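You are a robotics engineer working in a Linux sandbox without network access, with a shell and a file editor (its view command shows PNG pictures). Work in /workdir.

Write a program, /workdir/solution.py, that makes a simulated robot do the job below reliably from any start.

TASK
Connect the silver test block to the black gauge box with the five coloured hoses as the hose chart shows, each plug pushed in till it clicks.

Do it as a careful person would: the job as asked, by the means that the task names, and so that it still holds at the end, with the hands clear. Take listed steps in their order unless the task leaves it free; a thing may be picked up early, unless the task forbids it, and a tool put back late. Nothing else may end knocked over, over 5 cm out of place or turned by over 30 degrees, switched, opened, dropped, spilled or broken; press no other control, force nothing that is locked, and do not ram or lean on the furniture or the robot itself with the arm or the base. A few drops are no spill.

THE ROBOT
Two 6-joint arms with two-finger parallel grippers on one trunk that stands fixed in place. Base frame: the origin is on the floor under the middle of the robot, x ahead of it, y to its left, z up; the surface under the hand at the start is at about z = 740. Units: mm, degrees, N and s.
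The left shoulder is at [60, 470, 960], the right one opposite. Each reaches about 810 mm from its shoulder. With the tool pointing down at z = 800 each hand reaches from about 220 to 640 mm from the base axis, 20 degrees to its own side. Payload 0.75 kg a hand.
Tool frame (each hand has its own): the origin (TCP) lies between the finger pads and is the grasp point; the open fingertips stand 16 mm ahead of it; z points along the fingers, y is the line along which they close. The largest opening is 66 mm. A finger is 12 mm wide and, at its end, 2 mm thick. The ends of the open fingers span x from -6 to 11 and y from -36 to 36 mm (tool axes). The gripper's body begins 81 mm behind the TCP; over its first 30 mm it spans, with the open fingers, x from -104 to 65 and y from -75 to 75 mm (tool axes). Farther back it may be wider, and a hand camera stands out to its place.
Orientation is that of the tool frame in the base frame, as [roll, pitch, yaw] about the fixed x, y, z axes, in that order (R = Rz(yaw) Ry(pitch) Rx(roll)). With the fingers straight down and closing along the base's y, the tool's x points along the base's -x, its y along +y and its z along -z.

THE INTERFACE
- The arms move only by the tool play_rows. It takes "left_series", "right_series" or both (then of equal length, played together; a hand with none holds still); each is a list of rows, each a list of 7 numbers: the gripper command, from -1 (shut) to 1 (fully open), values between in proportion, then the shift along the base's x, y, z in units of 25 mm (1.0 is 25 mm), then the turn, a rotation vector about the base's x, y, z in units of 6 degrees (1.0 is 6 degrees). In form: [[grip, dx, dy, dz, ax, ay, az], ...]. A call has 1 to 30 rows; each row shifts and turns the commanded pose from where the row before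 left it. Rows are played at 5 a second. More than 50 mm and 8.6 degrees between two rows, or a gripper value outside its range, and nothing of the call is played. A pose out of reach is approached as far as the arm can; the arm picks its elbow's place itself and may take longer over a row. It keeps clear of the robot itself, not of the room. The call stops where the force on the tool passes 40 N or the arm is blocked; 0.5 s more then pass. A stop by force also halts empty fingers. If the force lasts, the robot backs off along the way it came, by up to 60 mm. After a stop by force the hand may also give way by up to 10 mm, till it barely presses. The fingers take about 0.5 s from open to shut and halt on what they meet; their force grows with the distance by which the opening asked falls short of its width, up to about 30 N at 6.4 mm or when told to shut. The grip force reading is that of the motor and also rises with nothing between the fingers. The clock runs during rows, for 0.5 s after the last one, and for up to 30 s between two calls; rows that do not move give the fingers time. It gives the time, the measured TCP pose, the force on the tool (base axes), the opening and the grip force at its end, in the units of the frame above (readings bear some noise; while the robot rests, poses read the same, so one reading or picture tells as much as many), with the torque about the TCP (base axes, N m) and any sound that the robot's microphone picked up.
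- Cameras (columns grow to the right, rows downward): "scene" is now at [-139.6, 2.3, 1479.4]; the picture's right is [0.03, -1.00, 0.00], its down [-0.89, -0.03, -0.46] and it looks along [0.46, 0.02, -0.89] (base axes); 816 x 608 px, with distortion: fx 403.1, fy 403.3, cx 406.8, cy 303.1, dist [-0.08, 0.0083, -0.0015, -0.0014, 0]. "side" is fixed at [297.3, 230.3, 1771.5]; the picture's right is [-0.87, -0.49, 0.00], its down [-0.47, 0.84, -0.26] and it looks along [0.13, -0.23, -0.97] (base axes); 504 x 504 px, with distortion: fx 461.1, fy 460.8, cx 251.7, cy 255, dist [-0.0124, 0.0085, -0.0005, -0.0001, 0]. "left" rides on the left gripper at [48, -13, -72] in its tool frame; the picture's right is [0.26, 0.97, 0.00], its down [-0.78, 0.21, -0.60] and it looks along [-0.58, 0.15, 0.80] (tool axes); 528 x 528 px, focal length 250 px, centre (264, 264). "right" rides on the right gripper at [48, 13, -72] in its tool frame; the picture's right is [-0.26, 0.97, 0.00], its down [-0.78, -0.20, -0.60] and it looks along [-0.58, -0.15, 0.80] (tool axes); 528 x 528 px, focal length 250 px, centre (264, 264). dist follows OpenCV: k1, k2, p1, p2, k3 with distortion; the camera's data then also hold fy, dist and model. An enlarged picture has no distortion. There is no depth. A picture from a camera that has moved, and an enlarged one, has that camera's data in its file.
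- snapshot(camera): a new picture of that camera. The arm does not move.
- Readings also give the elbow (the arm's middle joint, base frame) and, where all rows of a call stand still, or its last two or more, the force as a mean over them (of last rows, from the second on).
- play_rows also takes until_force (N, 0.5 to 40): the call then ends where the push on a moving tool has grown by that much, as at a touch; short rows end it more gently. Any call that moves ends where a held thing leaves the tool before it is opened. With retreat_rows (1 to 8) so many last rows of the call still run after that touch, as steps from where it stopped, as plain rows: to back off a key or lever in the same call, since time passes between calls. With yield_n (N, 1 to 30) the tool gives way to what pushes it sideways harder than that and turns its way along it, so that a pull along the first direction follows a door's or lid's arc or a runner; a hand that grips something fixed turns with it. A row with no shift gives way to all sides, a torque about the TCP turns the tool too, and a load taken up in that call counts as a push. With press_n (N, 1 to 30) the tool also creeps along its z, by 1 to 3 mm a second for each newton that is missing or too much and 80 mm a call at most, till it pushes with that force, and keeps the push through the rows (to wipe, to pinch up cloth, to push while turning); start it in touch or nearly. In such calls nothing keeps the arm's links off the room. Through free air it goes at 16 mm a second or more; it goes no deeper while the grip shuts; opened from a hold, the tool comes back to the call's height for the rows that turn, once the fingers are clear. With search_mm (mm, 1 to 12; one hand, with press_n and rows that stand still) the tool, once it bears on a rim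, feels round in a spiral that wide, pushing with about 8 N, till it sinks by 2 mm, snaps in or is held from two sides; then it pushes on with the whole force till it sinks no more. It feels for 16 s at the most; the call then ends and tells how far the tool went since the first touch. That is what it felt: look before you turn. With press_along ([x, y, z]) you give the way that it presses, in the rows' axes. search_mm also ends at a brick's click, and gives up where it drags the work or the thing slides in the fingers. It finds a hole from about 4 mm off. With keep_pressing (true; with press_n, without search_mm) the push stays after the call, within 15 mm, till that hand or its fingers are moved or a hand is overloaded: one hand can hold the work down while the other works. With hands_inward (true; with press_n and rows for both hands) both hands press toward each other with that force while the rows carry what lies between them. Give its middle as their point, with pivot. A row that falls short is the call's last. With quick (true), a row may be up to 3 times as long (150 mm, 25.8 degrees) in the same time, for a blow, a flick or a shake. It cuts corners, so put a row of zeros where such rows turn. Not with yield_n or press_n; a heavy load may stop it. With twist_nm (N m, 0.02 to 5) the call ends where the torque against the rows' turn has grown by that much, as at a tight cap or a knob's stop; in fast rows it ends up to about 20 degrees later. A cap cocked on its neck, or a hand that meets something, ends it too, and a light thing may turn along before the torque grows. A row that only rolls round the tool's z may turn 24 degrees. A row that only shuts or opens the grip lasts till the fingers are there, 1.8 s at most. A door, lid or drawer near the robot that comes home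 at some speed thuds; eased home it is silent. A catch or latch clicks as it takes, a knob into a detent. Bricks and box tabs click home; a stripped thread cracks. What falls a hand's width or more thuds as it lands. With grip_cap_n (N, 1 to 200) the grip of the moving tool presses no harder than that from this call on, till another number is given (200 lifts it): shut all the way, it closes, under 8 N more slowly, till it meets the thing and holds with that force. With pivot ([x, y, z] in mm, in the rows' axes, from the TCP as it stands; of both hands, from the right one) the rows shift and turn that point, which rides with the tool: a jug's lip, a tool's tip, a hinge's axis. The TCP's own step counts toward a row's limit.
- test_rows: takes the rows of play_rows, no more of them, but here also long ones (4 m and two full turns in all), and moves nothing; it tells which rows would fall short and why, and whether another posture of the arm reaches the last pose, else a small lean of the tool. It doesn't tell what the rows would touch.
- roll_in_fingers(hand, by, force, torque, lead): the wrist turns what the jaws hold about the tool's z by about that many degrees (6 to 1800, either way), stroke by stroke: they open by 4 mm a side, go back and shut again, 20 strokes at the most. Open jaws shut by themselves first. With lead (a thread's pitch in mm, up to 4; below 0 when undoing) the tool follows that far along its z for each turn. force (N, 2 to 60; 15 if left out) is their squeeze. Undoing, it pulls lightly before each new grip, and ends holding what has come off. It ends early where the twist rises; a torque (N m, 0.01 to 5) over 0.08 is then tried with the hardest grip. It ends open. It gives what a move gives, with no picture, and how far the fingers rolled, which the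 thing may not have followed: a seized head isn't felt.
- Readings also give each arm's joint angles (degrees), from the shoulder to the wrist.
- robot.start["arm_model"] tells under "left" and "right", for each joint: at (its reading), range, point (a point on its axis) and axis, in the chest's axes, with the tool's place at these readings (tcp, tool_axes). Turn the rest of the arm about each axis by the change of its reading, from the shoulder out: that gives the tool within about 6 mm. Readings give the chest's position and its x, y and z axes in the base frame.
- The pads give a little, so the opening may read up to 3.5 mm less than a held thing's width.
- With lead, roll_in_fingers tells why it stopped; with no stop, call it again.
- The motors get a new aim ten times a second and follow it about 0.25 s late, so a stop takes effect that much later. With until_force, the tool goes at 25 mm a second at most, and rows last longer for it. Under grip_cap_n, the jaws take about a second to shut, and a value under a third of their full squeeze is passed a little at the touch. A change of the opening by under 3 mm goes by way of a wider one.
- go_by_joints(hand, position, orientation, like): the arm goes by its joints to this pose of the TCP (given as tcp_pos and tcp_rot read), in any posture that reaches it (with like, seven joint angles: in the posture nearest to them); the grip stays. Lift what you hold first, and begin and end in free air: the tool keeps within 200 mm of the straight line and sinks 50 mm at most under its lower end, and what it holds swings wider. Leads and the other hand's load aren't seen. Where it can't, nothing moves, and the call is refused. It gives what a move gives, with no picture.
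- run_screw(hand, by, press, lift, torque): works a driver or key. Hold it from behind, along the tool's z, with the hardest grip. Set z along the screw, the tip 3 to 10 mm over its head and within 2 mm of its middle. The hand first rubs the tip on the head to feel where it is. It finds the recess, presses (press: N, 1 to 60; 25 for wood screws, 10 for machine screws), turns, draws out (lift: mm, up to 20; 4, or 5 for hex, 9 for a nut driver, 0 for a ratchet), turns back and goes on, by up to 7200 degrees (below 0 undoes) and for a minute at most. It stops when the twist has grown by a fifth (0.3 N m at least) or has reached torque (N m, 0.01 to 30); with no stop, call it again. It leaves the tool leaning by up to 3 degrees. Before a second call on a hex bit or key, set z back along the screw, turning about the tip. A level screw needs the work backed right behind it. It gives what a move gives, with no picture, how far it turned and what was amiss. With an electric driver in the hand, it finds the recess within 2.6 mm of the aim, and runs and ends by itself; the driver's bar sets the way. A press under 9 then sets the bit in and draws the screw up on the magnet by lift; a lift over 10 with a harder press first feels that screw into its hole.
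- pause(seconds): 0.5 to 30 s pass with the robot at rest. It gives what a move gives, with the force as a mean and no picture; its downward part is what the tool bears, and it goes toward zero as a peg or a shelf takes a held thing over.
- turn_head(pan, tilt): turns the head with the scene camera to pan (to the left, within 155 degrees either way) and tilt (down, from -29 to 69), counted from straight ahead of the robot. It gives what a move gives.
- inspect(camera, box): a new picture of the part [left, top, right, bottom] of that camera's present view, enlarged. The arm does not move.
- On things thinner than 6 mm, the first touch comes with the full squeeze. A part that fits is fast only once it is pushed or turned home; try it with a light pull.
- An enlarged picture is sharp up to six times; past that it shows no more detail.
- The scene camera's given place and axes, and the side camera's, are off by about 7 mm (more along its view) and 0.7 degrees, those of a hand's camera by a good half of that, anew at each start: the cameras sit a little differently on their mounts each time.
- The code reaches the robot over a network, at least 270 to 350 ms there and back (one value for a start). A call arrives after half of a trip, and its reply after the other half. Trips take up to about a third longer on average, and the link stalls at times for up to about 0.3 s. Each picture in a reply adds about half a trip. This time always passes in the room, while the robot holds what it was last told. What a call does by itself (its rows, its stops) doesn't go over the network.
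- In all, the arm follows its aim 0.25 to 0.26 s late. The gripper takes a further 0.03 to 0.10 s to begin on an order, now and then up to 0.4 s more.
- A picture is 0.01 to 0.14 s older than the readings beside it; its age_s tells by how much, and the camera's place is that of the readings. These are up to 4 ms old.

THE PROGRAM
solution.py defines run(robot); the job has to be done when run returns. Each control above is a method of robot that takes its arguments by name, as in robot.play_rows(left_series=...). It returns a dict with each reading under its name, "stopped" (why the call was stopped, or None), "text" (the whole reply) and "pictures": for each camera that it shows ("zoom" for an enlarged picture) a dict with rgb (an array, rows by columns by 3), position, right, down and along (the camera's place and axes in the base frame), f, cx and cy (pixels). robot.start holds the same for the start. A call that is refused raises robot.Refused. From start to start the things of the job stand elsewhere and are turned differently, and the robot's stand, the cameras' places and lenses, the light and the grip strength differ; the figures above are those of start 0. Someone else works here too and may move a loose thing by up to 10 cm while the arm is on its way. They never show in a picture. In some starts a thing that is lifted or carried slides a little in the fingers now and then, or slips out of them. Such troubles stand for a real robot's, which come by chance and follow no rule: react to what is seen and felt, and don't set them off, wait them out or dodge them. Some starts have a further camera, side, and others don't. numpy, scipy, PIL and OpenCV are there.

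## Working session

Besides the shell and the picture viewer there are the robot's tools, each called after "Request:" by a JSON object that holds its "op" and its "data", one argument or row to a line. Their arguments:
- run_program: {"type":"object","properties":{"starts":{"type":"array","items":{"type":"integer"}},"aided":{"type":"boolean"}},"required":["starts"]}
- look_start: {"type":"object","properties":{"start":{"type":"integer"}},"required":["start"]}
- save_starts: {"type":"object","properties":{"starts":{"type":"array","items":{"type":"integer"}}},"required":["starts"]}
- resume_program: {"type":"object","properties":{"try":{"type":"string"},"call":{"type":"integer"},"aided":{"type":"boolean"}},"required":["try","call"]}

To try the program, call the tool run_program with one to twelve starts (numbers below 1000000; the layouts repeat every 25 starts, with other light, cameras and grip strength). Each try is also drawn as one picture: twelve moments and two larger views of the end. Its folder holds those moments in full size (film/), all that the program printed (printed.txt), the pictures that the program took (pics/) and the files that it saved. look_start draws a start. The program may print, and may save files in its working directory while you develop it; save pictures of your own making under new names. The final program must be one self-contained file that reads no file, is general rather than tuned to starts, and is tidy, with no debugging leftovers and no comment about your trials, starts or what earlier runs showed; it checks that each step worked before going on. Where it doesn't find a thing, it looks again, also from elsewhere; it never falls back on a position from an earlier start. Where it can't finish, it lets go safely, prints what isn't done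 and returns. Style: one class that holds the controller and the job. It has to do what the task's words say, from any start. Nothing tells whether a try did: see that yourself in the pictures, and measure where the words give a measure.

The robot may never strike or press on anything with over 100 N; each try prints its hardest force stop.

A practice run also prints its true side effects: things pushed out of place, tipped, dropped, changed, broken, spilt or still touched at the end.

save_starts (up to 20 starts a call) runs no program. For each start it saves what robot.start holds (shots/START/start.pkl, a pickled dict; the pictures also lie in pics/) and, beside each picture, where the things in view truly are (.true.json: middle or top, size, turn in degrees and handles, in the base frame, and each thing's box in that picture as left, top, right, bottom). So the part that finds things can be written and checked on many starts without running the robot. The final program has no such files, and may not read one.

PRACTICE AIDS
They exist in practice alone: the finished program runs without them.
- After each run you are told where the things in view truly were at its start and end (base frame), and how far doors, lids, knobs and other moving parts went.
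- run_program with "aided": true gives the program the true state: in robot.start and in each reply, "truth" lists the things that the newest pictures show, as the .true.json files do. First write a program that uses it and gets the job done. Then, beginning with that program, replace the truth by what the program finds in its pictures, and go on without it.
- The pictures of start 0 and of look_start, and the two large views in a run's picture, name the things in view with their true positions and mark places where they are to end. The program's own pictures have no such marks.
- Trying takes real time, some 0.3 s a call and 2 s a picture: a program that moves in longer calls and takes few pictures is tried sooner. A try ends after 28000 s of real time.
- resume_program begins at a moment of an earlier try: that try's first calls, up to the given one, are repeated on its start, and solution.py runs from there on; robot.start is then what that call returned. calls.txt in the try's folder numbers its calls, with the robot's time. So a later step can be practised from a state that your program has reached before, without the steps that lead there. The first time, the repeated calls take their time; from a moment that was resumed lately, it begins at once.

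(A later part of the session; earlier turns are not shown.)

```bash
cd /workdir; sed -n 1,370p src/d_job.py
```

```text
# ---------------------------------------------------------------- the job

class BadHold(Exception):
    """The plug has slipped in the fingers, or out of them."""


class HoseJob:
    """Moves the arms, looks, and connects one hose after the other."""

    def __init__(self, robot):
        self.robot = robot
        start = robot.start
        chest = np.array(start["chest position"])
        self.arms = {hand: make_arm(start["arm_model"][hand], chest) for hand in HANDS}
        self.pose, self.joints, self.clicks = {}, {}, 0
        self.read(start)
        self.aim = dict(self.joints)            # where the motors are pulling each joint
        self.opening = dict.fromkeys(HANDS, FULL_OPENING)
        self.mat, self.camera = {}, {}
        for hand in HANDS:
            pos, axes = self.pose[hand]
            camera = self.camera[hand] = make_view(start["pictures"][hand], 0)
            camera.pos, camera.axes = axes.T @ (camera.pos - pos), axes.T @ camera.axes
            camera.listed_pos = camera.pos
        self.skew = {hand: np.eye(3) for hand in HANDS}         # true tool axes within the read ones
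        self.offset = {hand: np.zeros(3) for hand in HANDS}     # a hand's places less the survey's
        self.boxes, self.held, self.latched = {}, {}, set()
        self.setbacks = dict.fromkeys(COLOURS, 0)
        self.misses = {(colour, hand): 0 for colour in COLOURS for hand in HANDS}

    # ------------------------------------------------------------ moving

    def read(self, reply):
        self.reply = reply
        self.listen(reply)
        for hand, arm in self.arms.items():
            self.pose[hand] = (np.array(reply[f"{hand}_tcp_pos"]),
                               Rotation.from_euler("xyz", reply[f"{hand}_tcp_rot"], degrees=True).as_matrix())
            self.joints[hand] = inverse(arm, *self.pose[hand], np.radians(reply[f"{hand}_joint angles"])[arm.used])

    def listen(self, reply):
        self.clicks += any(word in str(reply.get("heard")) for word in ("snap", "click"))

    def row(self, hand, before, after):
        return [float(v) for v in (2 * self.opening[hand] / FULL_OPENING - 1, *(after[0] - before[0]) / 25,
                                   *np.degrees(turn_between(before[1], after[1])) / 6)]

    def play(self, paths, rest=1):
        """Leads each hand's aim through its poses; False if the arms were stopped on the way."""
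        paths = {hand: path + path[-1:] * rest for hand, path in paths.items()}
        rows = {hand: [self.row(hand, *pair) for pair in zip(path, path[1:])] for hand, path in paths.items()}
        for first in range(0, max(map(len, rows.values())), 30):
            self.read(self.robot.play_rows(**{f"{hand}_series": rows[hand][first:first + 30] for hand in rows}))
            if self.reply["stopped"]:
                note("STOPPED", self.reply["stopped"])  #dbg
                self.aim.update({hand: self.joints[hand] for hand in paths})
                return False
        return True

    def aimed(self, hand, aim=None):
        return forward(self.arms[hand], self.aim[hand] if aim is None else aim)[:2]

    def settle_aim(self, hand, aim, ways):
        """After a free move, a joint that has turned trails its aim by its friction band."""
        joints = self.joints[hand]
        self.aim[hand] = joints + np.where(ways != 0, PLAY * ways, np.clip(aim - joints, -PLAY, PLAY))

    def line(self, hand, joints, goal, count):
        """Joint angles along a straight move that starts and ends gently."""
        arm = self.arms[hand]
        pos, axes, _ = forward(arm, joints)
        short = turn_between(axes, goal[1])
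        for swing in (short, short - 2 * np.pi * unit(short)):
            path = [joints]
            for part in np.linspace(0, 1, count + 1)[1:]:
                part = (part + part * part * (3 - 2 * part)) / 2
                path.append(inverse(arm, pos + part * (goal[0] - pos), turn(part * swing) @ axes, path[-1]))
            if arm.range[5, 0] < path[-1][5] < arm.range[5, 1] or np.linalg.norm(short) < 2:
                break
        return path[1:]

    def move(self, *stages, step=30.0):
        """Moves the hands through free air; each stage gives a pose for every hand that moves."""
        tracks = {hand: [self.joints[hand]] for hand in stages[0]}
        for stage in stages:
            count = 1
            for hand, (pos, axes) in stage.items():
                now = self.aimed(hand, tracks[hand][-1])
                swing = np.degrees(np.linalg.norm(turn_between(now[1], axes)))
                count = max(count, np.linalg.norm(pos - now[0]) / step, swing / (5.5 if swing < 110 else 3.0))
            for hand, goal in stage.items():
                tracks[hand] += self.line(hand, tracks[hand][-1], goal, int(np.ceil(count)))
        aims, ways = {}, {}
        for hand, track in tracks.items():
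            lead = np.clip(self.aim[hand] - track[0], -PLAY, PLAY)
            aims[hand], ways[hand] = [self.aim[hand]], np.zeros(6)
            for i, (before, after) in enumerate(zip(track, track[1:])):
                turning = abs(after - before) * len(track) > np.radians(0.15)
                ways[hand] = np.where(turning, np.sign(after - before), ways[hand])
                wanted = np.where(ways[hand] != 0, PLAY * ways[hand], lead)
                if i == 0:
                    lead = wanted
                    aims[hand].append(before + lead)
                lead = lead + np.clip(wanted - lead, -0.5 * PLAY, 0.5 * PLAY) if i < len(track) - 2 else wanted
                aims[hand].append(after + lead)
        paths = {hand: [self.aimed(hand, aim) for aim in aims[hand]] for hand in aims}
        if not self.play(self.thinned(paths)):
            return False
        for hand in aims:
            self.settle_aim(hand, aims[hand][-1], ways[hand])
            note("  move", hand, stages[-1][hand][0], "err", self.pose[hand][0] - stages[-1][hand][0], np.degrees(turn_between(stages[-1][hand][1], self.pose[hand][1])))  #dbg
        return True

    @staticmethod
    def thinned(paths):
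        """The same paths, with more poses where a step is too long for one row."""
        result = {hand: path[:1] for hand, path in paths.items()}
        for i in range(1, len(next(iter(paths.values())))):
            steps = {hand: (path[i][0] - path[i - 1][0], turn_between(path[i - 1][1], path[i][1]))
                     for hand, path in paths.items()}
            count = int(max(max(np.linalg.norm(shift) / 48, np.degrees(np.linalg.norm(swing)) / 8.3)
                            for shift, swing in steps.values())) + 1
            for hand, (shift, swing) in steps.items():
                pos, axes = paths[hand][i - 1]
                result[hand] += [(pos + shift * k / count, turn(swing * k / count) @ axes) for k in range(1, count + 1)]
        return result

    def joint_step(self, hand, shift):
        """The joints' part in a short shift; rather than raise the shoulder, the tool tilts."""
        jacobian = forward(self.arms[hand], self.joints[hand])[2] * np.c_[[1, 1, 1, 40, 40, 40]]
        change = np.linalg.lstsq(jacobian, np.r_[shift, 0, 0, 0], rcond=1e-3)[0]
        if change[1] < 0:
            change = np.linalg.lstsq(jacobian * [1, 0, 1, 1, 1, 1], np.r_[shift, 0, 0, 0], rcond=1e-3)[0]
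        return change

    def step_aim(self, hand, change):
        """The aims that turn the joints by change against their friction, and the ways they turn."""
        joints = self.joints[hand]
        ways = np.sign(change) * (abs(change) > np.radians(0.03))
        return np.where(ways != 0, joints + change + PLAY * ways, self.aim[hand]), ways

    def glide(self, hand, goal):
        """A short, exact shift through free air."""
        shift = goal - self.pose[hand][0]
        aim, ways = self.step_aim(hand, self.joint_step(hand, shift))
        if self.pull_joints(hand, aim, int(np.linalg.norm(shift) / 3) + 1):
            self.settle_aim(hand, aim, ways)
        note("  glide", hand, shift @ self.boxes[hand].axes, "err", (self.pose[hand][0] - goal) @ self.boxes[hand].axes, ways.astype(int))  #dbg

    def pull_joints(self, hand, aim, rows=1):
        """Sets the motors' aims outright, as is needed to push with a known force."""
        start, self.aim[hand] = self.aim[hand], aim
        return self.play(self.thinned({hand: [self.aimed(hand, start + (aim - start) * k / rows)
                                              for k in range(rows + 1)]}))

    def grip(self, hands, opening):
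        self.opening.update(dict.fromkeys(hands, opening))
        self.play({hand: [self.pose[hand]] for hand in hands})

    def in_reach(self, hand, goal):
        reply = self.robot.test_rows(**{f"{hand}_series": [self.row(hand, self.pose[hand], goal)]})
        return "every row is in reach" in reply["text"]

    def park(self, hands=HANDS):
        """Takes the hands up and out of the scene camera's view."""
        self.move({hand: (np.r_[self.pose[hand][0][:2], max(self.pose[hand][0][2], BENCH + 150)], self.pose[hand][1])
                   for hand in hands},
                  {hand: (np.array([300, 470 * SIDE[hand], 980]), tool_axes(45 * SIDE[hand])) for hand in hands},
                  step=38)

    # ------------------------------------------------------------ looking

    def picture(self, camera, box=None):
        reply = self.robot.inspect(camera=camera, box=box) if box else self.robot.snapshot(camera=camera)
        self.listen(reply)
        return reply["pictures"]["zoom" if box else camera]

    def look(self, hand, points=None):
        """A view of the hand's camera in tool axes, enlarged to these points."""
        camera = self.camera[hand]
        view = make_view(self.picture(hand, None if points is None else frame_round(camera, points, True)),
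                         self.mat[hand])
        axes = view.axes @ camera.axes.T
        self.pose[hand] = (view.pos - axes @ camera.listed_pos, axes)
        self.joints[hand] = inverse(self.arms[hand], *self.pose[hand], self.joints[hand])
        view.pos, view.axes = camera.pos, camera.axes
        return view

    def hide_fingers(self, view, hand):
        for side in (1, -1):
            hide(view, finger_corners(self.reply[f"{hand}_finger_gap"], side))
        return view

    def calibrate(self):
        """Finds from the open fingers where each hand camera truly sits."""
        for spot in ([350, 190, 900], [320, 120, 870], [380, 60, 930]):
            hands = [hand for hand in HANDS if hand not in self.mat]
            if not hands:
                return
            self.move({hand: (np.multiply(spot, [1, SIDE[hand], 1]) + [0, 60 * SIDE[hand], 0],
                              tool_axes(-45 * SIDE[hand], 25)) for hand in hands}, step=38)
            for hand in hands:
                picture, camera = self.picture(hand), self.camera[hand]
                mat = mat_colour(picture)
                view = make_view(picture, mat)
                view.pos, view.axes = camera.listed_pos, camera.axes
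                light = np.log(cv2.GaussianBlur(view.rgb.mean(2), (0, 0), 1) + 5)
                on_fingers = project(view, finger_outline(view.pos)[0] * [1, 1.2, 1] - [0, 0, 12])
                dark = np.median(sample(light, on_fingers[None]))
                found = fit(view, finger_outline, ramp(light, dark + 0.55, dark + 0.25), np.zeros(3), np.eye(3),
                            [6, 6, 6, 0.3, 0.3, 0.3], reach=9)
                note("mount", hand, found.pos, found.quality, mat); shot(view, found)  #dbg
                if found.quality > 0.4:
                    camera.pos, self.mat[hand] = camera.listed_pos - found.pos, mat
                camera.mat = mat
        self.mat = {**{hand: self.camera[hand].mat for hand in HANDS}, **self.mat}

    def survey(self):
        """Finds the boxes and maps the bench with the scene camera; False if a box is not found."""
        for pan, tilt in ((0, 52), (8, 47), (-8, 57)):
            if "scene" not in self.camera:
                self.read(self.robot.turn_head(pan=pan, tilt=tilt))
                self.camera["scene"] = make_view(self.picture("scene"), 0)
            pictures = [self.picture("scene", frame_round(self.camera["scene"],
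                                                          lattice([190, 700], ys, [BENCH, BENCH + 70])))
                        for ys in ([480, -20], [20, -500])]
            self.mat.setdefault("scene", mat_colour(pictures[1]))
            views = [make_view(picture, self.mat["scene"]) for picture in pictures]
            boxes = {hand: find_box(views, hand) for hand in HANDS}
            if all(boxes.values()):
                self.boxes, self.bench = boxes, map_bench(views, boxes)
                tones = top_view(views, SOCKET_Z)
                self.latched = {end for end in self.latched if self.in_socket(tones, *end)}
                return True
            del self.camera["scene"]
        return False

    def socket(self, hand, colour):
        """The socket that the chart gives to this hose, as surveyed."""
        box = self.boxes[hand]
        return box.pos + box.axes[:, 1] * SOCKET_PITCH[hand] * (2 - CHART[colour][HANDS.index(hand)])

    def in_socket(self, tones, colour, hand):
        body = lattice(range(-22, -5, 3), range(-6, 7, 2), [0]) @ self.boxes[hand].axes.T + self.socket(hand, colour)
        seen = likeness(tones[cell_of(body)], colour).mean()
        if seen < 0.6: note("GONE", colour, hand, seen)  #dbg
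        return seen > 0.42

    def open_ends(self, colour):
        return [hand for hand in HANDS if (colour, hand) not in self.latched]

    def find_hose(self, colour):
        """Its course from left to right, its loose plugs by hand, and the colours lying on each part."""
        maps, ends = self.bench.maps, self.open_ends(colour)
        course = trace_hose(thin_parts(maps[colour]), self.bench.hidden)
        if len(course) < 25:
            return None
        tips = course[[0, -1]]
        leftness = tips[:, 1] if len(ends) == 2 else (SIDE[ends[0]] * distance(tips, self.socket(OTHER[ends[0]], colour)))
        course = course if leftness[0] > leftness[1] else course[::-1]
        best = {}
        for plug in find_plugs(maps[colour], MAP_CORNER):
            away = distance(course[[0, -1]], plug.pos)
            hand, rank = HANDS[away.argmin()], plug.score - 0.25 * (away.min() > 45)
            if hand in ends and rank > best.get(hand, (0.9,))[0]:
                best[hand] = rank, plug
        plugs = {hand: plug for hand, (_, plug) in best.items()}

        def lying_on(places, least):
            cells = cell_of(places)
            return {other for other in COLOURS if other != colour
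                    and np.sum((maps[other][cells] > 0.5) & (maps[colour][cells] < 0.4)) >= least}

        for plug in plugs.values():
            plug.under = lying_on(lattice(range(-10, 9, 2), range(-6, 7, 2)) @ heading(plug.yaw)[:2, :2].T
                                  + plug.pos[:2], 6)
        hose = SimpleNamespace(course=course, plugs=plugs, under=lying_on(course[20:-20], 2))
        note("hose", colour, round(length_of(course)), hose.under, [(h, p.pos[:2], p.yaw, round(p.score, 2), p.under) for h, p in plugs.items()])  #dbg
        return hose

    # ------------------------------------------------------------ picking up

    def posture(self, hand, colour):
        """Pitch and roll of the tool at a socket: as upright as reach allows, with the wrist well bent."""
        inward = self.boxes[hand].axes[:, 0]
        plug = self.socket(hand, colour) + self.offset[hand] - 15 * inward

        def cost(lean):
            fingers = tool_axes(yaw_of(inward), *lean)[:, 2]
            reach = plug - (WRIST + 10) * fingers - self.arms[hand].points[1]
            span = np.linalg.norm(reach)
            forearm = turn(unit(np.cross(UP, reach)) * np.arccos(min(span / ARM, 1))) @ unit(reach)
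            bend = np.degrees(np.arccos(forearm @ fingers))
            return (((lean[0] - PITCH) / 6) ** 2 + (lean[1] / 18) ** 2 + (max(0, span - 530) / 12) ** 2
                    + (max(0, 30 - bend) / 3) ** 2)

        return min(lattice(np.arange(PITCH, 33, 2), range(-42, 43, 2)), key=cost)

    def collides(self, hand, pos, axes):
        """Whether fingers or gripper at this pose would touch a box or a latched plug."""
        parts = [np.linspace(*finger_corners(GRASP_OPENING, side).reshape(2, 4, 3), 8).reshape(-1, 3)
                 for side in (1, -1)]
        parts += [lattice([-20, 20], [-75, 75], [-81]), lattice([-104, 65], [-22, 22], [-81])]
        points = np.vstack(parts) @ axes.T + pos - self.offset[hand]
        for name, box in self.boxes.items():
            depth, width, height = ((points - box.pos) @ box.axes).T
            if np.any((depth > -6) & (depth < BOX_SIZE[name][0] + 6) & (abs(width) < BOX_SIZE[name][1] / 2 + 4)
                      & (height < 40)):
                return True
        return any(distance(points, self.socket(name, colour) - 20 * self.boxes[name].axes[:, 0]).min() < 18
                   for colour, name in self.latched)

    def grasp_pose(self, hand, pos, direction, pitch):
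        """The most upright pose round a plug or hose that is clear and in reach, or None."""
        yaw = yaw_of(direction)
        pitch = pitch + np.clip(np.degrees(np.arcsin(direction[2])), -10, 10)
        for lean in (0, 8, 14, 20, 26, 32, -10, -20, -30):
            axes = tool_axes(yaw, pitch, lean * np.sign(direction[1]))
            goal = pos - axes @ IN_HAND, axes
            if not self.collides(hand, *goal) and self.in_reach(hand, goal):
                return goal
        return None

    def hover(self, places):
        """Takes hands, with their fingers apart, above places given with a yaw and a pitch."""
        self.opening.update(dict.fromkeys(places, GRASP_OPENING))
        above = {hand: (np.r_[max(pos[0], 260), pos[1], LYING_Z + 75], tool_axes(yaw, pitch))
                 for hand, (pos, yaw, pitch) in places.items()}
        return self.move({hand: (pos + 60 * UP, axes) for hand, (pos, axes) in above.items()}, above)

    def look_down(self, hand, place, reach, height):
        """A view of the bench round a place, and the corner and colours of its top view."""
        pos, axes = self.pose[hand]
        view = self.look(hand, (place + lattice([-reach, reach], [-reach, reach], [0]) - pos) @ axes)
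        pos, axes = self.pose[hand]
        corner = np.round(place[:2]) - 120
        return view, corner, top_view([self.hide_fingers(view, hand)], height, corner, (240, 240), axes, pos)

    def spot_plug(self, hand, colour, guess, yaw):
        """Place and axes of the plug that lies near guess, from a hand above it; or None."""
        view, corner, tones = self.look_down(hand, guess, 55, LYING_Z)
        plugs = [plug for plug in find_plugs(likeness(tones, colour), corner) if distance(plug.pos, guess) < 55]
        note("spot", hand, [(p.pos[:2] - guess[:2], p.yaw, round(p.score, 2), round(p.hose, 2)) for p in plugs])  #dbg
        for pos, along in [(plug.pos, plug.yaw) for plug in plugs[:2]] + [(plug.pos, yaw) for plug in plugs[:1]]:
            found = self.measure_plug(hand, colour, (pos, heading(along)), view)
            if found:
                return found
        return None

    def measure_plug(self, hand, colour, guess, view=None):
        """Place and axes of a lying plug that is known to within some mm; or None."""
        if view is None:
            pos, axes = self.pose[hand]
            view = self.hide_fingers(self.look(hand, (guess[0] + lattice([-26, 26], [-26, 26], [0]) - pos) @ axes), hand)
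        pos, axes = self.pose[hand]
        found = seek_plug(view, colour, axes.T @ (guess[0] - pos), axes.T @ heading(yaw_of(guess[1][:, 0])),
                          8, range(-10, 11, 5), [-6, 0, 6])
        note("lying", hand, pos + axes @ found.pos, pos + axes @ found.pos - guess[0], "yaw", yaw_of(axes @ found.axes[:, 0]), "rel", found.pos, self.pitch_in_hand(found), "q", found.quality); shot(view, found)  #dbg
        return (pos + axes @ found.pos, axes @ found.axes) if found.quality > 0.42 else None

    def close_in(self, colour, lying, pitch):
        """Brings the open fingers round the plugs, looking on the way; returns the hands that failed."""
        hands = list(lying)
        for height in (22, 0, 0, 0):
            goals = {hand: self.grasp_pose(hand, lying[hand][0], lying[hand][1][:, 0], pitch[hand]) for hand in hands}
            if not all(goals.values()):
                return [hand for hand in hands if not goals[hand]]
            self.move({hand: (pos - height * axes[:, 2], axes) for hand, (pos, axes) in goals.items()},
                      step=12 if height else 6)
            lying.update({hand: self.measure_plug(hand, colour, lying[hand]) or lying[hand] for hand in hands})
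```

```bash
cd /workdir; sed -n 370,730p src/d_job.py; cat src/dev.py
```

```text
            lying.update({hand: self.measure_plug(hand, colour, lying[hand]) or lying[hand] for hand in hands})
            off = {hand: abs((lying[hand][0] - self.pose[hand][0]) @ self.pose[hand][1] - IN_HAND) for hand in hands}
            hands = [hand for hand in hands if np.any(off[hand] > [3, 3, 2.5])]
            if not hands:
                break
        return [hand for hand in hands if off[hand].max() > 5]

    def check_hold(self, hand, colour, view=None):
        """Measures where the plug sits in the fingers, and tells whether it can be plugged in so."""
        gap, last = self.reply[f"{hand}_finger_gap"], self.held[hand]
        if not 12 < gap < 17.5:
            note("EMPTY", hand, gap)  #dbg
            return False
        view = view or self.look(hand, IN_HAND + lattice([-26, 26], [-12, 12], [-8, 10]))
        plug = fit_plug(view, colour, last.pos, last.axes)
        if plug.quality < max(0.6, last.quality - 0.05):
            plug = max(plug, seek_plug(view, colour, IN_HAND + [0, 0, 2], tool_axes(0, PITCH).T, 9, [0], range(-44, 21, 4)),
                       key=lambda found: found.quality)
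        note("held", hand, plug.pos, "pitch", self.pitch_in_hand(plug), "yaw", np.degrees(plug.axes[1, 0]), "q", plug.quality, "gap", gap); shot(view, plug)  #dbg
        if plug.quality > 0.45:
            self.held[hand] = plug
        if not (plug.quality > 0.45 and 14 < self.pitch_in_hand(plug) < 42 and plug.pos[2] < FINGER_TIP + 1.5): note("BADHOLD", hand)  #dbg
        return plug.quality > 0.45 and 14 < self.pitch_in_hand(plug) < 42 and plug.pos[2] < FINGER_TIP + 1.5

    @staticmethod
    def pitch_in_hand(plug):
        return np.degrees(np.arcsin(plug.axes[2, 0]))

    def pick(self, colour, plugs):
        """Takes up all these plugs, one with each hand, or none; returns the hands that failed."""
        pitch = {hand: self.posture(hand, colour)[0] for hand in plugs}
        self.hover({hand: (plug.pos + self.offset[hand], plug.yaw, pitch[hand]) for hand, plug in plugs.items()})
        lying = {hand: self.spot_plug(hand, colour, plug.pos + self.offset[hand], plug.yaw)
                 for hand, plug in plugs.items()}
        for hand in plugs:
            if lying[hand] and not self.offset[hand].any():
                self.offset[hand] = lying[hand][0] - plugs[hand].pos
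        failed = [hand for hand in plugs if not lying[hand]] or self.close_in(colour, lying, pitch)
        if not failed:
            self.grip(plugs, 0)
            down = {hand: self.pose[hand] for hand in plugs}
            self.move({hand: (pos + 45 * UP - 15 * lying[hand][1][:, 0], axes) for hand, (pos, axes) in down.items()},
                      step=15)
            for hand in plugs:
                self.held[hand] = SimpleNamespace(pos=IN_HAND, axes=tool_axes(0, pitch[hand]).T, quality=1)
            failed = [hand for hand in plugs if not self.check_hold(hand, colour)]
            if failed:
                self.move({hand: (pos + 5 * UP, axes) for hand, (pos, axes) in down.items()}, step=15)
        if failed:
            note("MISSED", failed)  #dbg
            self.let_go(list(plugs))
        return failed

    def let_go(self, hands, back=0.0):
        """Opens the fingers and draws them off, also back from the pin's side."""
        self.grip(hands, GRASP_OPENING)
        for hand in hands:
            self.held.pop(hand, None)
        self.move({hand: (self.pose[hand][0] + self.pose[hand][1] @ [back, 0, -55], self.pose[hand][1])
                   for hand in hands}, step=15)

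    # ------------------------------------------------------------ making room

    def clear_spot(self, hand, colour, stub=0.0):
        """Where a hand lets go so that the plug, stub from its fingers, lies free on the bench."""
        own = ndimage.binary_dilation(self.bench.maps[colour] > 0.4, disc(4))
        room = ndimage.distance_transform_edt(self.bench.bare | own)
        way = heading(LAY_YAW * SIDE[hand])[:, 0]
        spots = lattice(range(280, 521, 10), SIDE[hand] * np.arange(-20, 360, 10), [LYING_Z])
        score = np.min([np.minimum(room[cell_of(spots + k * way)], 40) for k in (-20, 0, 20, 35)], 0)
        score = score - 0.05 * distance(spots, [340, 200 * SIDE[hand]])
        other = OTHER[hand]
        if other in self.held or (colour, other) in self.latched:
            anchor = self.pose[other][0] if other in self.held else self.socket(other, colour)
            score -= np.maximum(0, distance(spots - stub * way, anchor) + stub - (HOSE_LENGTH - 60))
        return spots[score.argmax()] - stub * way + self.offset[hand] * [1, 1, 0]

    def lay_down(self, hand, colour, stub=0.0, pitch=0.0):
        """Puts what the hand holds on a clear spot of the bench."""
        if self.reply[f"{hand}_finger_gap"] > 1.5:
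            if hand in self.held:
                pitch = np.clip(self.pitch_in_hand(self.held[hand]), -10, 30)
            spot, axes = self.clear_spot(hand, colour, stub), tool_axes(LAY_YAW * SIDE[hand], pitch)
            note("LAY", hand, spot, stub)  #dbg
            start = self.pose[hand][0]
            lifted = start + 40 * unit((spot - start) * [1, 1, 0]) + UP * max(0, BENCH + 100 - start[2])
            if self.move({hand: (lifted, self.pose[hand][1])}, {hand: (spot + 90 * UP, axes)}, step=20):
                self.move({hand: (spot + 14 * UP, axes)}, step=15)
            else:
                self.move({hand: (np.r_[self.pose[hand][0][:2], CARRY_Z], self.pose[hand][1])}, step=15)
        self.let_go([hand])

    def room_on_hose(self, maps, colour):
        """How far each cell of this hose is from the other colours; zero off the hose."""
        others = np.max([maps[other] for other in COLOURS if other != colour], 0) > 0.5
        others = cv2.morphologyEx(others.astype(np.uint8), cv2.MORPH_OPEN, disc(1)) > 0
        return np.minimum(ndimage.distance_transform_edt(~others), 22) * (thin_parts(maps[colour]) > 0.5)

    def take_hose(self, hand, colour, place, yaw):
        """Grips the hose near this place; False if the fingers did not get it alone."""
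        place = np.r_[place + self.offset[hand][:2], HOSE_Z]
        self.hover({hand: (place, yaw, HOSE_PITCH)})
        _, corner, tones = self.look_down(hand, place, 45, HOSE_Z)
        room = self.room_on_hose({other: likeness(tones, other) for other in COLOURS}, colour)
        cells = np.argwhere(room > 0)
        if len(cells) < 50:
            return False
        best = cells[np.argmax(room[tuple(cells.T)] - 0.3 * distance(cells + corner, place))]
        near = cells[distance(cells, best) < 12]
        direction = np.r_[np.linalg.svd(near - near.mean(0), full_matrices=False)[2][0], 0]
        direction *= np.sign(direction @ heading(yaw)[:, 0])
        goal = self.grasp_pose(hand, np.r_[near.mean(0) + corner, HOSE_Z + self.offset[hand][2]], direction, HOSE_PITCH)
        note("take", hand, near.mean(0) + corner - place[:2], yaw_of(direction), room[tuple(best)], bool(goal))  #dbg
        if not goal:
            return False
        self.move({hand: (goal[0] - 25 * goal[1][:, 2], goal[1])}, step=12)
        self.move({hand: (goal[0] - 7 * UP, goal[1])}, step=6)
        self.grip([hand], 0)
        note("took", self.reply[f"{hand}_finger_gap"], self.reply[f"{hand}_ft_force"])  #dbg
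        return 2 < self.reply[f"{hand}_finger_gap"] < 9

    def fetch(self, hand, colour, course):
        """Draws a plug that cannot be gripped into the open by its hose."""
        course = course if hand == "left" else course[::-1]
        unseen = max(0, HOSE_LENGTH + 25 * len(self.open_ends(colour)) - length_of(course))
        room = self.room_on_hose(self.bench.maps, colour)[cell_of(course)]
        stubs = np.r_[0, np.cumsum(distance(course[1:], course[:-1]))] + unseen
        usable = [i for i in range(5, len(course) - 5, 4) if stubs[i] > 45 and room[i] > 8 and course[i][0] > 225]
        for i in sorted(usable, key=lambda i: stubs[i] - 8 * room[i])[:12]:
            direction = np.r_[unit(course[i - 5] - course[i + 5]), 0]
            if self.grasp_pose(hand, np.r_[course[i], HOSE_Z] + self.offset[hand], direction, HOSE_PITCH):
                note("FETCH", hand, colour, course[i], stubs[i], room[i])  #dbg
                if self.take_hose(hand, colour, course[i], yaw_of(direction)):
                    self.lay_down(hand, colour, min(stubs[i], 300), HOSE_PITCH)
                    self.misses[colour, hand] = 0
                else:
                    self.let_go([hand])
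                return True
        return False

    # ------------------------------------------------------------ plugging in

    def facing(self, hand, socket, true_axes, gap, aside=0.0):
        """The pose, as read, that holds the pin gap before the socket and aside of the line of sight."""
        plug, inward = self.held[hand], self.boxes[hand].axes[:, 0]
        true_axes = turn_onto(true_axes @ plug.axes[:, 0], inward) @ true_axes
        tip = plug.pos + PIN_TIP * plug.axes[:, 0] + [0, aside, 0]
        return socket - gap * inward - true_axes @ tip, true_axes @ self.skew[hand].T

    def sight_line(self, hand):
        """How far aside of the pin a socket has to be for the camera to see it between the fingers."""
        eye = self.camera[hand].pos[1]
        return np.sign(eye) * np.clip(22 - 2.1 * abs(eye), -10, 0)

    def carry(self, colour):
        """Takes the held plugs before their sockets; False if the hose caught on something."""
        ready = {}
        for hand in self.held:
            axes = tool_axes(yaw_of(self.boxes[hand].axes[:, 0]), *self.posture(hand, colour))
            pos, axes = self.facing(hand, self.socket(hand, colour) + self.offset[hand], axes, 60, self.sight_line(hand))
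            ready[hand] = np.r_[pos[:2], CARRY_Z], axes
        now = {hand: self.pose[hand] for hand in ready}
        if len(ready) == 2:
            # High and near the robot, other loops slide off it; laid down going forward, it pushes none away.
            stages = [{hand: (np.r_[max(pos[0] - 30, 260), pos[1], BENCH + 140], axes) for hand, (pos, axes) in now.items()},
                      {hand: (np.r_[np.clip(pos[0], 260, 300), pos[1], BENCH + 280], axes) for hand, (pos, axes) in now.items()},
                      {hand: (np.r_[max(pos[0] - 150, 270), pos[1], BENCH + 230], axes) for hand, (pos, axes) in ready.items()}]
        else:
            stages = [{hand: (np.r_[(pos[:2] * 3 + ready[hand][0][:2]) / 4, BENCH + 130], axes)
                       for hand, (pos, axes) in now.items()},
                      {hand: (pos + [-40, 0, 55], axes) for hand, (pos, axes) in ready.items()}]
        if self.move(*stages, ready, step=25):
            return True
        lost = [hand for hand in ready if self.reply[f"{hand}_finger_gap"] < 3]
        if lost:
            self.let_go(lost)
        return bool(lost) and (not self.held or self.carry(colour))

    def find_socket(self, hand, colour, guess, spread, reach):
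        """Measures plug and socket in one picture, and from the socket the tool's true axes."""
        pos, axes = self.pose[hand]
        box, plug = self.boxes[hand], self.held[hand]
        near = (guess - pos) @ axes @ self.skew[hand]
        view = self.look(hand, np.vstack([plug.pos + lattice([-16, 22], [-9, 9], [-9, 9]),
                                          near + (11 + reach / 2) * lattice([0], [-1, 1], [-1, 1])]))
        if not self.check_hold(hand, colour, view):
            raise BadHold
        plug = self.held[hand]
        self.hide_fingers(view, hand)
        for length, radius in ((13.0, 8.7), (PIN_TIP, 3.2)):
            hide(view, np.array([heading(0, roll) @ [x, 0, radius] for x in (0, length)
                                 for roll in range(0, 360, 30)]) @ plug.axes.T + plug.pos)
        pos, axes = self.pose[hand]
        true_axes = axes @ self.skew[hand]
        found = fit(view, socket_outline, likeness(view.tones, "brass"), (guess - pos) @ true_axes,
                    true_axes.T @ box.axes, [spread] * 3 + [min(spread / 2, 4)] * 3, reach)
        note("socket", hand, "q", found.quality, "shown", found.shown, "sd", found.sd[:3], np.degrees(found.sd[3:]), "rel", plug.axes.T @ (found.pos - plug.pos)); shot(view, found)  #dbg
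        if found.quality < 0.3 or found.shown < 0.25:
            return None
        true_axes = box.axes @ found.axes.T
        self.skew[hand] = axes.T @ true_axes
        note("   at", pos + true_axes @ found.pos, pos + true_axes @ found.pos - guess, "skew", np.degrees(turn_between(np.eye(3), self.skew[hand])))  #dbg
        return pos + true_axes @ found.pos

    def true_axes(self, hand):
        return self.pose[hand][1] @ self.skew[hand]

    def mouth(self, hand, socket):
        """Where the tool is when the pin is at the mouth of the socket."""
        plug = self.held[hand]
        return socket - self.true_axes(hand) @ (plug.pos + PIN_TIP * plug.axes[:, 0])

    def line_up(self, hand, colour):
        """Brings the pin just before its socket, and returns where that is."""
        guess, inward = self.socket(hand, colour) + self.offset[hand], self.boxes[hand].axes[:, 0]
        socket = None
        for aside in (0, 10, -10):
            self.move(*({hand: self.facing(hand, guess, self.true_axes(hand), gap, self.sight_line(hand) + aside)}
                        for gap in (52, 38)), step=10)
            socket = self.find_socket(hand, colour, guess, 10, 16)
            if socket is not None:
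                break
        if socket is None:
            return None
        self.offset[hand] = self.offset[hand] + socket - guess
        self.move({hand: self.facing(hand, socket, self.true_axes(hand), 22, 0.6 * self.sight_line(hand))}, step=4)
        socket = self.find_socket(hand, colour, socket, 3, 4)
        if socket is None:
            return None
        self.move({hand: self.facing(hand, socket, self.true_axes(hand), 14)}, step=4)
        self.glide(hand, self.mouth(hand, socket) - 10 * inward)
        closer = self.find_socket(hand, colour, socket, 1.2, 0)
        socket = socket if closer is None else closer
        for gap in (7, 4.5, 2.5, 1):
            self.glide(hand, self.mouth(hand, socket) - gap * inward)
        note("lined", self.boxes[hand].axes.T @ self.true_axes(hand) @ self.held[hand].axes[:, 0] * 57.3, "q", np.degrees(self.joints[hand]))  #dbg
        return socket

    def load(self, hand, force):
        """How far each motor's aim has to lead its joint to push the plug home with this force."""
        jacobian = forward(self.arms[hand], self.joints[hand])[2]
        return jacobian[:3].T @ self.boxes[hand].axes[:, 0] * force / 1000 / STIFFNESS

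    def astray(self, hand, socket):
        """Depth of the pin, and how far it is to the left of and above the socket's axis."""
        return (self.pose[hand][0] - self.mouth(hand, socket)) @ self.boxes[hand].axes

    def slide_in(self, hand, socket):
        """Slides the pin in as far as the catch with a few newtons; False if it meets the rim."""
        inward, clicks = self.boxes[hand].axes[:, 0], self.clicks
        force, short = 0.0, 0.0
        for _ in range(14):
            depth = self.astray(hand, socket)[0]
            change = self.joint_step(hand, (2 - 0.9 * short) * inward)
            force += 0.8 * short
            aim = self.aim[hand] + change if short else self.step_aim(hand, change)[0]
            if not self.pull_joints(hand, aim + self.load(hand, 0.8 * short)):
                break
            short = np.clip(2 + depth - self.astray(hand, socket)[0], 0.01, 2)
            note("  slide F %.1f" % force, self.astray(hand, socket), "lead", np.degrees(self.aim[hand] - self.joints[hand]), self.reply[hand + "_ft_force"], self.reply.get("heard") or "")  #dbg
            if self.clicks > clicks or force > 6 or self.astray(hand, socket)[0] > SEAT + 2 - 1.75 * short:
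                break
        return self.astray(hand, socket)[0] > SEAT - 3

    def press_home(self, hand, socket):
        """Raises the push step by step till the catch clicks."""
        clicks, start = self.clicks, self.astray(hand, socket)[0]
        for _ in range(8):
            change = self.joint_step(hand, 0.4 * self.boxes[hand].axes[:, 0])
            moving = self.pull_joints(hand, self.aim[hand] + change + self.load(hand, 2))
            note("  press", self.astray(hand, socket), "lead", np.degrees(self.aim[hand] - self.joints[hand]), self.reply[hand + "_ft_force"], self.reply.get("heard") or "")  #dbg
            if self.clicks > clicks or not moving or self.astray(hand, socket)[0] > start + 6:
                break
        self.pull_joints(hand, self.joints[hand])

    def plug_in(self, hand, colour):
        """Latches the held plug in its socket and lets go of it; False if that did not work."""
        for _ in range(3):
            clicks = self.clicks
            try:
                socket = self.line_up(hand, colour)
            except BadHold:
                break
            if socket is not None:
                seated = self.slide_in(hand, socket)
                if seated and self.clicks == clicks:
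                    self.press_home(hand, socket)
                self.pull_joints(hand, self.joints[hand])
                note("RESULT", colour, hand, "lean", self.posture(hand, colour), "seated", seated, "click", self.clicks > clicks, self.astray(hand, socket))  #dbg
                if self.clicks > clicks:
                    self.latched.add((colour, hand))
                    self.let_go([hand], back=8)
                    return True
            else: note("NOSOCKET", hand)  #dbg
            self.move({hand: (self.pose[hand][0] - 25 * self.boxes[hand].axes[:, 0], self.pose[hand][1])}, step=6)
        return False

    # ------------------------------------------------------------ the whole job

    def next_hose(self, hoses):
        """The first hose of the order in which the hoses get least in each other's way."""
        outwards = -np.array([self.boxes[hand].axes[:2, 0] for hand in HANDS])
        costs = {}
        for first, hose in hoses.items():
            sockets = np.array([self.socket(hand, first)[:2] for hand in HANDS])
            loop = np.vstack([sockets + 15 * outwards, hose_loop(sockets + 38 * outwards, outwards)])
            doubt = 10 + 0.07 * cdist(loop, sockets).min(1)
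            for later, other in hoses.items():
                gaps = [np.maximum(distance(loop, plug.pos) - 16, 0) for plug in other.plugs.values()]
                costs[first, later] = (
                    sum(8 * np.exp(-0.5 * (gap / doubt) ** 2).max() for gap in gaps)
                    + sum(10 * (later in plug.under) for plug in hose.plugs.values()) + 4 * (later in hose.under)
                    + 3 * self.setbacks[first] + 0.003 * (other.course[:, 0].mean() - hose.course[:, 0].mean()))
        order = min(permutations(hoses), key=lambda order: sum(
            costs[first, later] for i, first in enumerate(order) for later in order[i + 1:]))
        note("order", order, [round(costs[a, b], 1) for i, a in enumerate(order) for b in order[i + 1:]])  #dbg
        return order[0]

    def serve(self, colour, hose):
        """Connects a hose, or first brings an end of it to where its plug can be gripped."""
        note("==== connect", colour)  #dbg
        for hand in self.open_ends(colour):
            plug = hose.plugs.get(hand)
            if (not plug or plug.under or self.misses[colour, hand] > 1) and self.fetch(hand, colour, hose.course):
                return
        if not hose.plugs:
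            return
        for hand in self.pick(colour, hose.plugs):
            self.misses[colour, hand] += 1
        if self.held and self.carry(colour):
            for hand in list(self.held):
                self.plug_in(hand, colour)
        for hand in list(self.held):
            self.lay_down(hand, colour)

    def run(self):
        self.calibrate()
        for rounds_left in range(ROUNDS, -1, -1):
            self.park()
            if not self.survey():
                print("The test block or the gauge box is not to be found.")
                break
            hoses = {colour: self.find_hose(colour) for colour in COLOURS if self.open_ends(colour)}
            hoses = {colour: hose for colour, hose in hoses.items() if hose}
            if not hoses or not rounds_left:
                break
            colour = self.next_hose(hoses)
            before = len(self.latched)
            self.serve(colour, hoses[colour])
            self.setbacks[colour] += 0.5 * (len(self.latched) == before)
        missing = [f"{colour} hose at the {BOX_NAME[hand]}" for colour in COLOURS for hand in self.open_ends(colour)]
        print("Not connected: " + ", ".join(missing) if missing else "All five hoses are connected.")


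def run(robot):
    HoseJob(robot).run()


# ======== dev only
import pickle, traceback, os
np.set_printoptions(precision=2, suppress=True, linewidth=220)
cv2.setNumThreads(1)
_dbg = open('dbg.txt', 'w'); _job = []; _log = []; _shots = [0]
def note(*a):
    t = _job[0].reply['t'] if _job and hasattr(_job[0], 'reply') else 0
    print('%5.1f' % t, *[('%.2f' % x if isinstance(x, (float, np.floating)) else x) for x in a], file=_dbg, flush=True)
def shot(view, found):
    im = np.clip(255 * (view.rgb / 255) ** 0.7, 0, 255).astype('uint8')
    edge = cv2.morphologyEx(view.clear, cv2.MORPH_GRADIENT, np.ones((2, 2))) > 0
    im[edge] = (0, 160, 255)
    for u, w in zip(project(view, found.points @ found.axes.T + found.pos), found.support):
        cv2.circle(im, tuple(np.round(u * 8).astype(int).tolist()), 10, (255, 0, 255) if w > 0.25 else (255, 255, 0), -1, cv2.LINE_AA, 3)
    _shots[0] += 1
    cv2.imwrite('o%03d.jpg' % _shots[0], im[:, :, ::-1], [1, 85]); print('      -> o%03d' % _shots[0], file=_dbg)
_kept = []; _zooms = [0]
def keep(view, *args):
    _kept.append((_zooms[0] - 1, _job[0].reply['t'], {h: _job[0].reply[h + '_finger_gap'] for h in HANDS}, dict(_job[0].mat), view.pos, view.axes, view.f, view.centre, bool(view.clear.min() < 1), args))
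class _Robot:
    def __init__(s, r): s._r = r; s.start = r.start; s.Refused = r.Refused; s.n = 0
    def __getattr__(s, name):
        def call(**kw):
            r = getattr(s._r, name)(**kw); s.n += 1; _zooms[0] += name == 'inspect'
            rec = {k: v for k, v in r.items() if k not in ('pictures', 'text')}
            rec['pics'] = {k: {a: b for a, b in p.items() if a != 'rgb'} for k, p in (r.get('pictures') or {}).items()}
            _log.append((name, kw, rec))
            if r.get('heard'): note('HEARD', r['heard'], 'call', s.n)
            if name == 'test_rows' and 'every row is in reach' not in r['text']: note('test_rows:', r['text'][:200].replace('\n', ' '))
            return r
        return call
def run(robot):
    job = HoseJob.__new__(HoseJob); _job.append(job)
    try:
        job.__init__(_Robot(robot)); job.run()
    except Exception:
        print(traceback.format_exc()[-900:]); note(traceback.format_exc())
    finally:
        pickle.dump(_kept, open('kept.pkl', 'wb'))
        pickle.dump((robot.start['arm_model'], _log), open('log.pkl', 'wb'))
```

```bash
cd /workdir; cat tmp/sv3.py tmp/sv5.py tmp/sv6.py tmp/ed.py; ls tmp/sc | head -50
```

```text
exec(open('tmp/k.py').read())
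def cached(f):
    V,boxes=pickle.load(open(f,'rb'))
    for v in V: v.rgb=v.rgb.astype('float32'); v.tones=v.tones.astype('float32'); v.clear=np.ones(v.rgb.shape[:2],np.float32)
    return V,boxes
exec(open('tmp/sv3.py').read())
fs=sorted(glob.glob('tmp/sc/'+sys.argv[1]))[int(sys.argv[2])::int(sys.argv[3])][:12]
ims=[]
for f in fs:
    V,b=cached(f); t0=time.time(); B=map_bench(V,b)
    for v in V: v.tones=v.rgb
    im=np.ascontiguousarray(np.clip(top_view(V,LYING_Z)*0.6,0,255).astype('uint8')); line=f[7:-4]
    im[B.hidden&(im.max(2)>=0),2]+=40
    for c,rgb in zip(COLOURS,((60,120,255),(0,255,0),(255,0,0),(255,255,0),(255,255,255))):
        R=trace_hose(thin_parts(B.maps[c]),B.hidden)
        if len(R)<2: continue
        cv2.polylines(im,[(R-MAP_CORNER)[:,::-1].astype(np.int32)],False,rgb,2)
        for e in (R[0],R[-1]): cv2.circle(im,tuple((e-MAP_CORNER)[::-1].astype(int).tolist()),7,rgb,2)
        line+=' %s%.0f'%(c[0],np.linalg.norm(np.diff(R,axis=0),axis=1).sum())
    im=cv2.resize(im[::-1,::-1,::-1],(640,350),interpolation=cv2.INTER_AREA); cv2.putText(im,line,(3,14),0,0.5,(255,0,255)); ims.append(im)
print(time.time()-t0); grid(ims,3)
exec(open('tmp/sv3.py').read())
exec(open('src/d_job.py').read())
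LOG=[]
def note(*a): LOG.append(a)
st=pickle.load(open('shots/0/start.pkl','rb'))
def job_of(f):
    V,b=cached(f); j=HoseJob.__new__(HoseJob); j.boxes=b; j.bench=map_bench(V,b); T=top_view(V,SOCKET_Z)
    j.arms={h:make_arm(st['arm_model'][h],np.array(st['chest position'])) for h in HANDS}
    j.offset={h:np.zeros(3) for h in HANDS}; j.setbacks=dict.fromkeys(COLOURS,0); j.held={}
    j.latched={(c,h) for c in COLOURS for h in HANDS if j.in_socket(T,c,h)}
    return j,V
if __name__=='__main__':
  for f in sorted(glob.glob('tmp/sc/'+sys.argv[1]))[int(sys.argv[2])::int(sys.argv[3])]:
    j,V=job_of(f); H={c:j.find_hose(c) for c in COLOURS if j.open_ends(c)}; H={c:h for c,h in H.items() if h}
    if not H: continue
    j.next_hose(H); line=f[11:-4]
    for c,h in H.items():
        line+=f' | {c[0]}{length_of(h.course):.0f}'+''.join('<'+u[0] for u in h.under if u in H)+''.join(f' {e[0].upper()}'+('?' if e not in h.plugs else ''.join('<'+u[0] for u in h.plugs[e].under)) for e in j.open_ends(c) if e not in h.plugs or h.plugs[e].under)
    print(line,' => ',''.join(c[0] for c in LOG[-1][1]),'%.1f'%sum(LOG[-1][2]),flush=True)
def sub(path, old, new):
    s=open(path).read(); assert s.count(old)==1,(old,s.count(old)); open(path,'w').write(s.replace(old,new))
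def cut(path, start, end, new):
    s=open(path).read(); i=s.index(start); j=s.index(end,i); open(path,'w').write(s[:i]+new+s[j:])
H,G,V,J,D='src/a_head.py','src/b_geo.py','src/c_vis.py','src/d_job.py','src/dev.py'
024_start0_0011.pkl
024_start0_0142.pkl
024_start0_0246.pkl
024_start0_0330.pkl
024_start0_0430.pkl
024_start0_0527.pkl
024_start10_0010.pkl
024_start10_0181.pkl
024_start10_0277.pkl
024_start11_0010.pkl
024_start11_0104.pkl
024_start11_0211.pkl
024_start11_0309.pkl
024_start11_0404.pkl
024_start1_0013.pkl
024_start1_0115.pkl
024_start1_0212.pkl
024_start1_0310.pkl
024_start1_0413.pkl
024_start2_0011.pkl
024_start2_0110.pkl
024_start2_0233.pkl
024_start2_0343.pkl
024_start2_0442.pkl
024_start2_0503.pkl
024_start3_0011.pkl
024_start3_0111.pkl
024_start3_0207.pkl
024_start3_0308.pkl
024_start3_0399.pkl
024_start4_0010.pkl
024_start4_0119.pkl
024_start4_0134.pkl
024_start4_0265.pkl
024_start4_0368.pkl
024_start4_0390.pkl
024_start4_0458.pkl
024_start4_0499.pkl
024_start5_0010.pkl
024_start5_0108.pkl
024_start5_0202.pkl
024_start5_0300.pkl
024_start5_0399.pkl
024_start6_0011.pkl
024_start6_0106.pkl
024_start6_0203.pkl
024_start6_0297.pkl
024_start7_0011.pkl
024_start7_0154.pkl
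024_start7_0280.pkl
```

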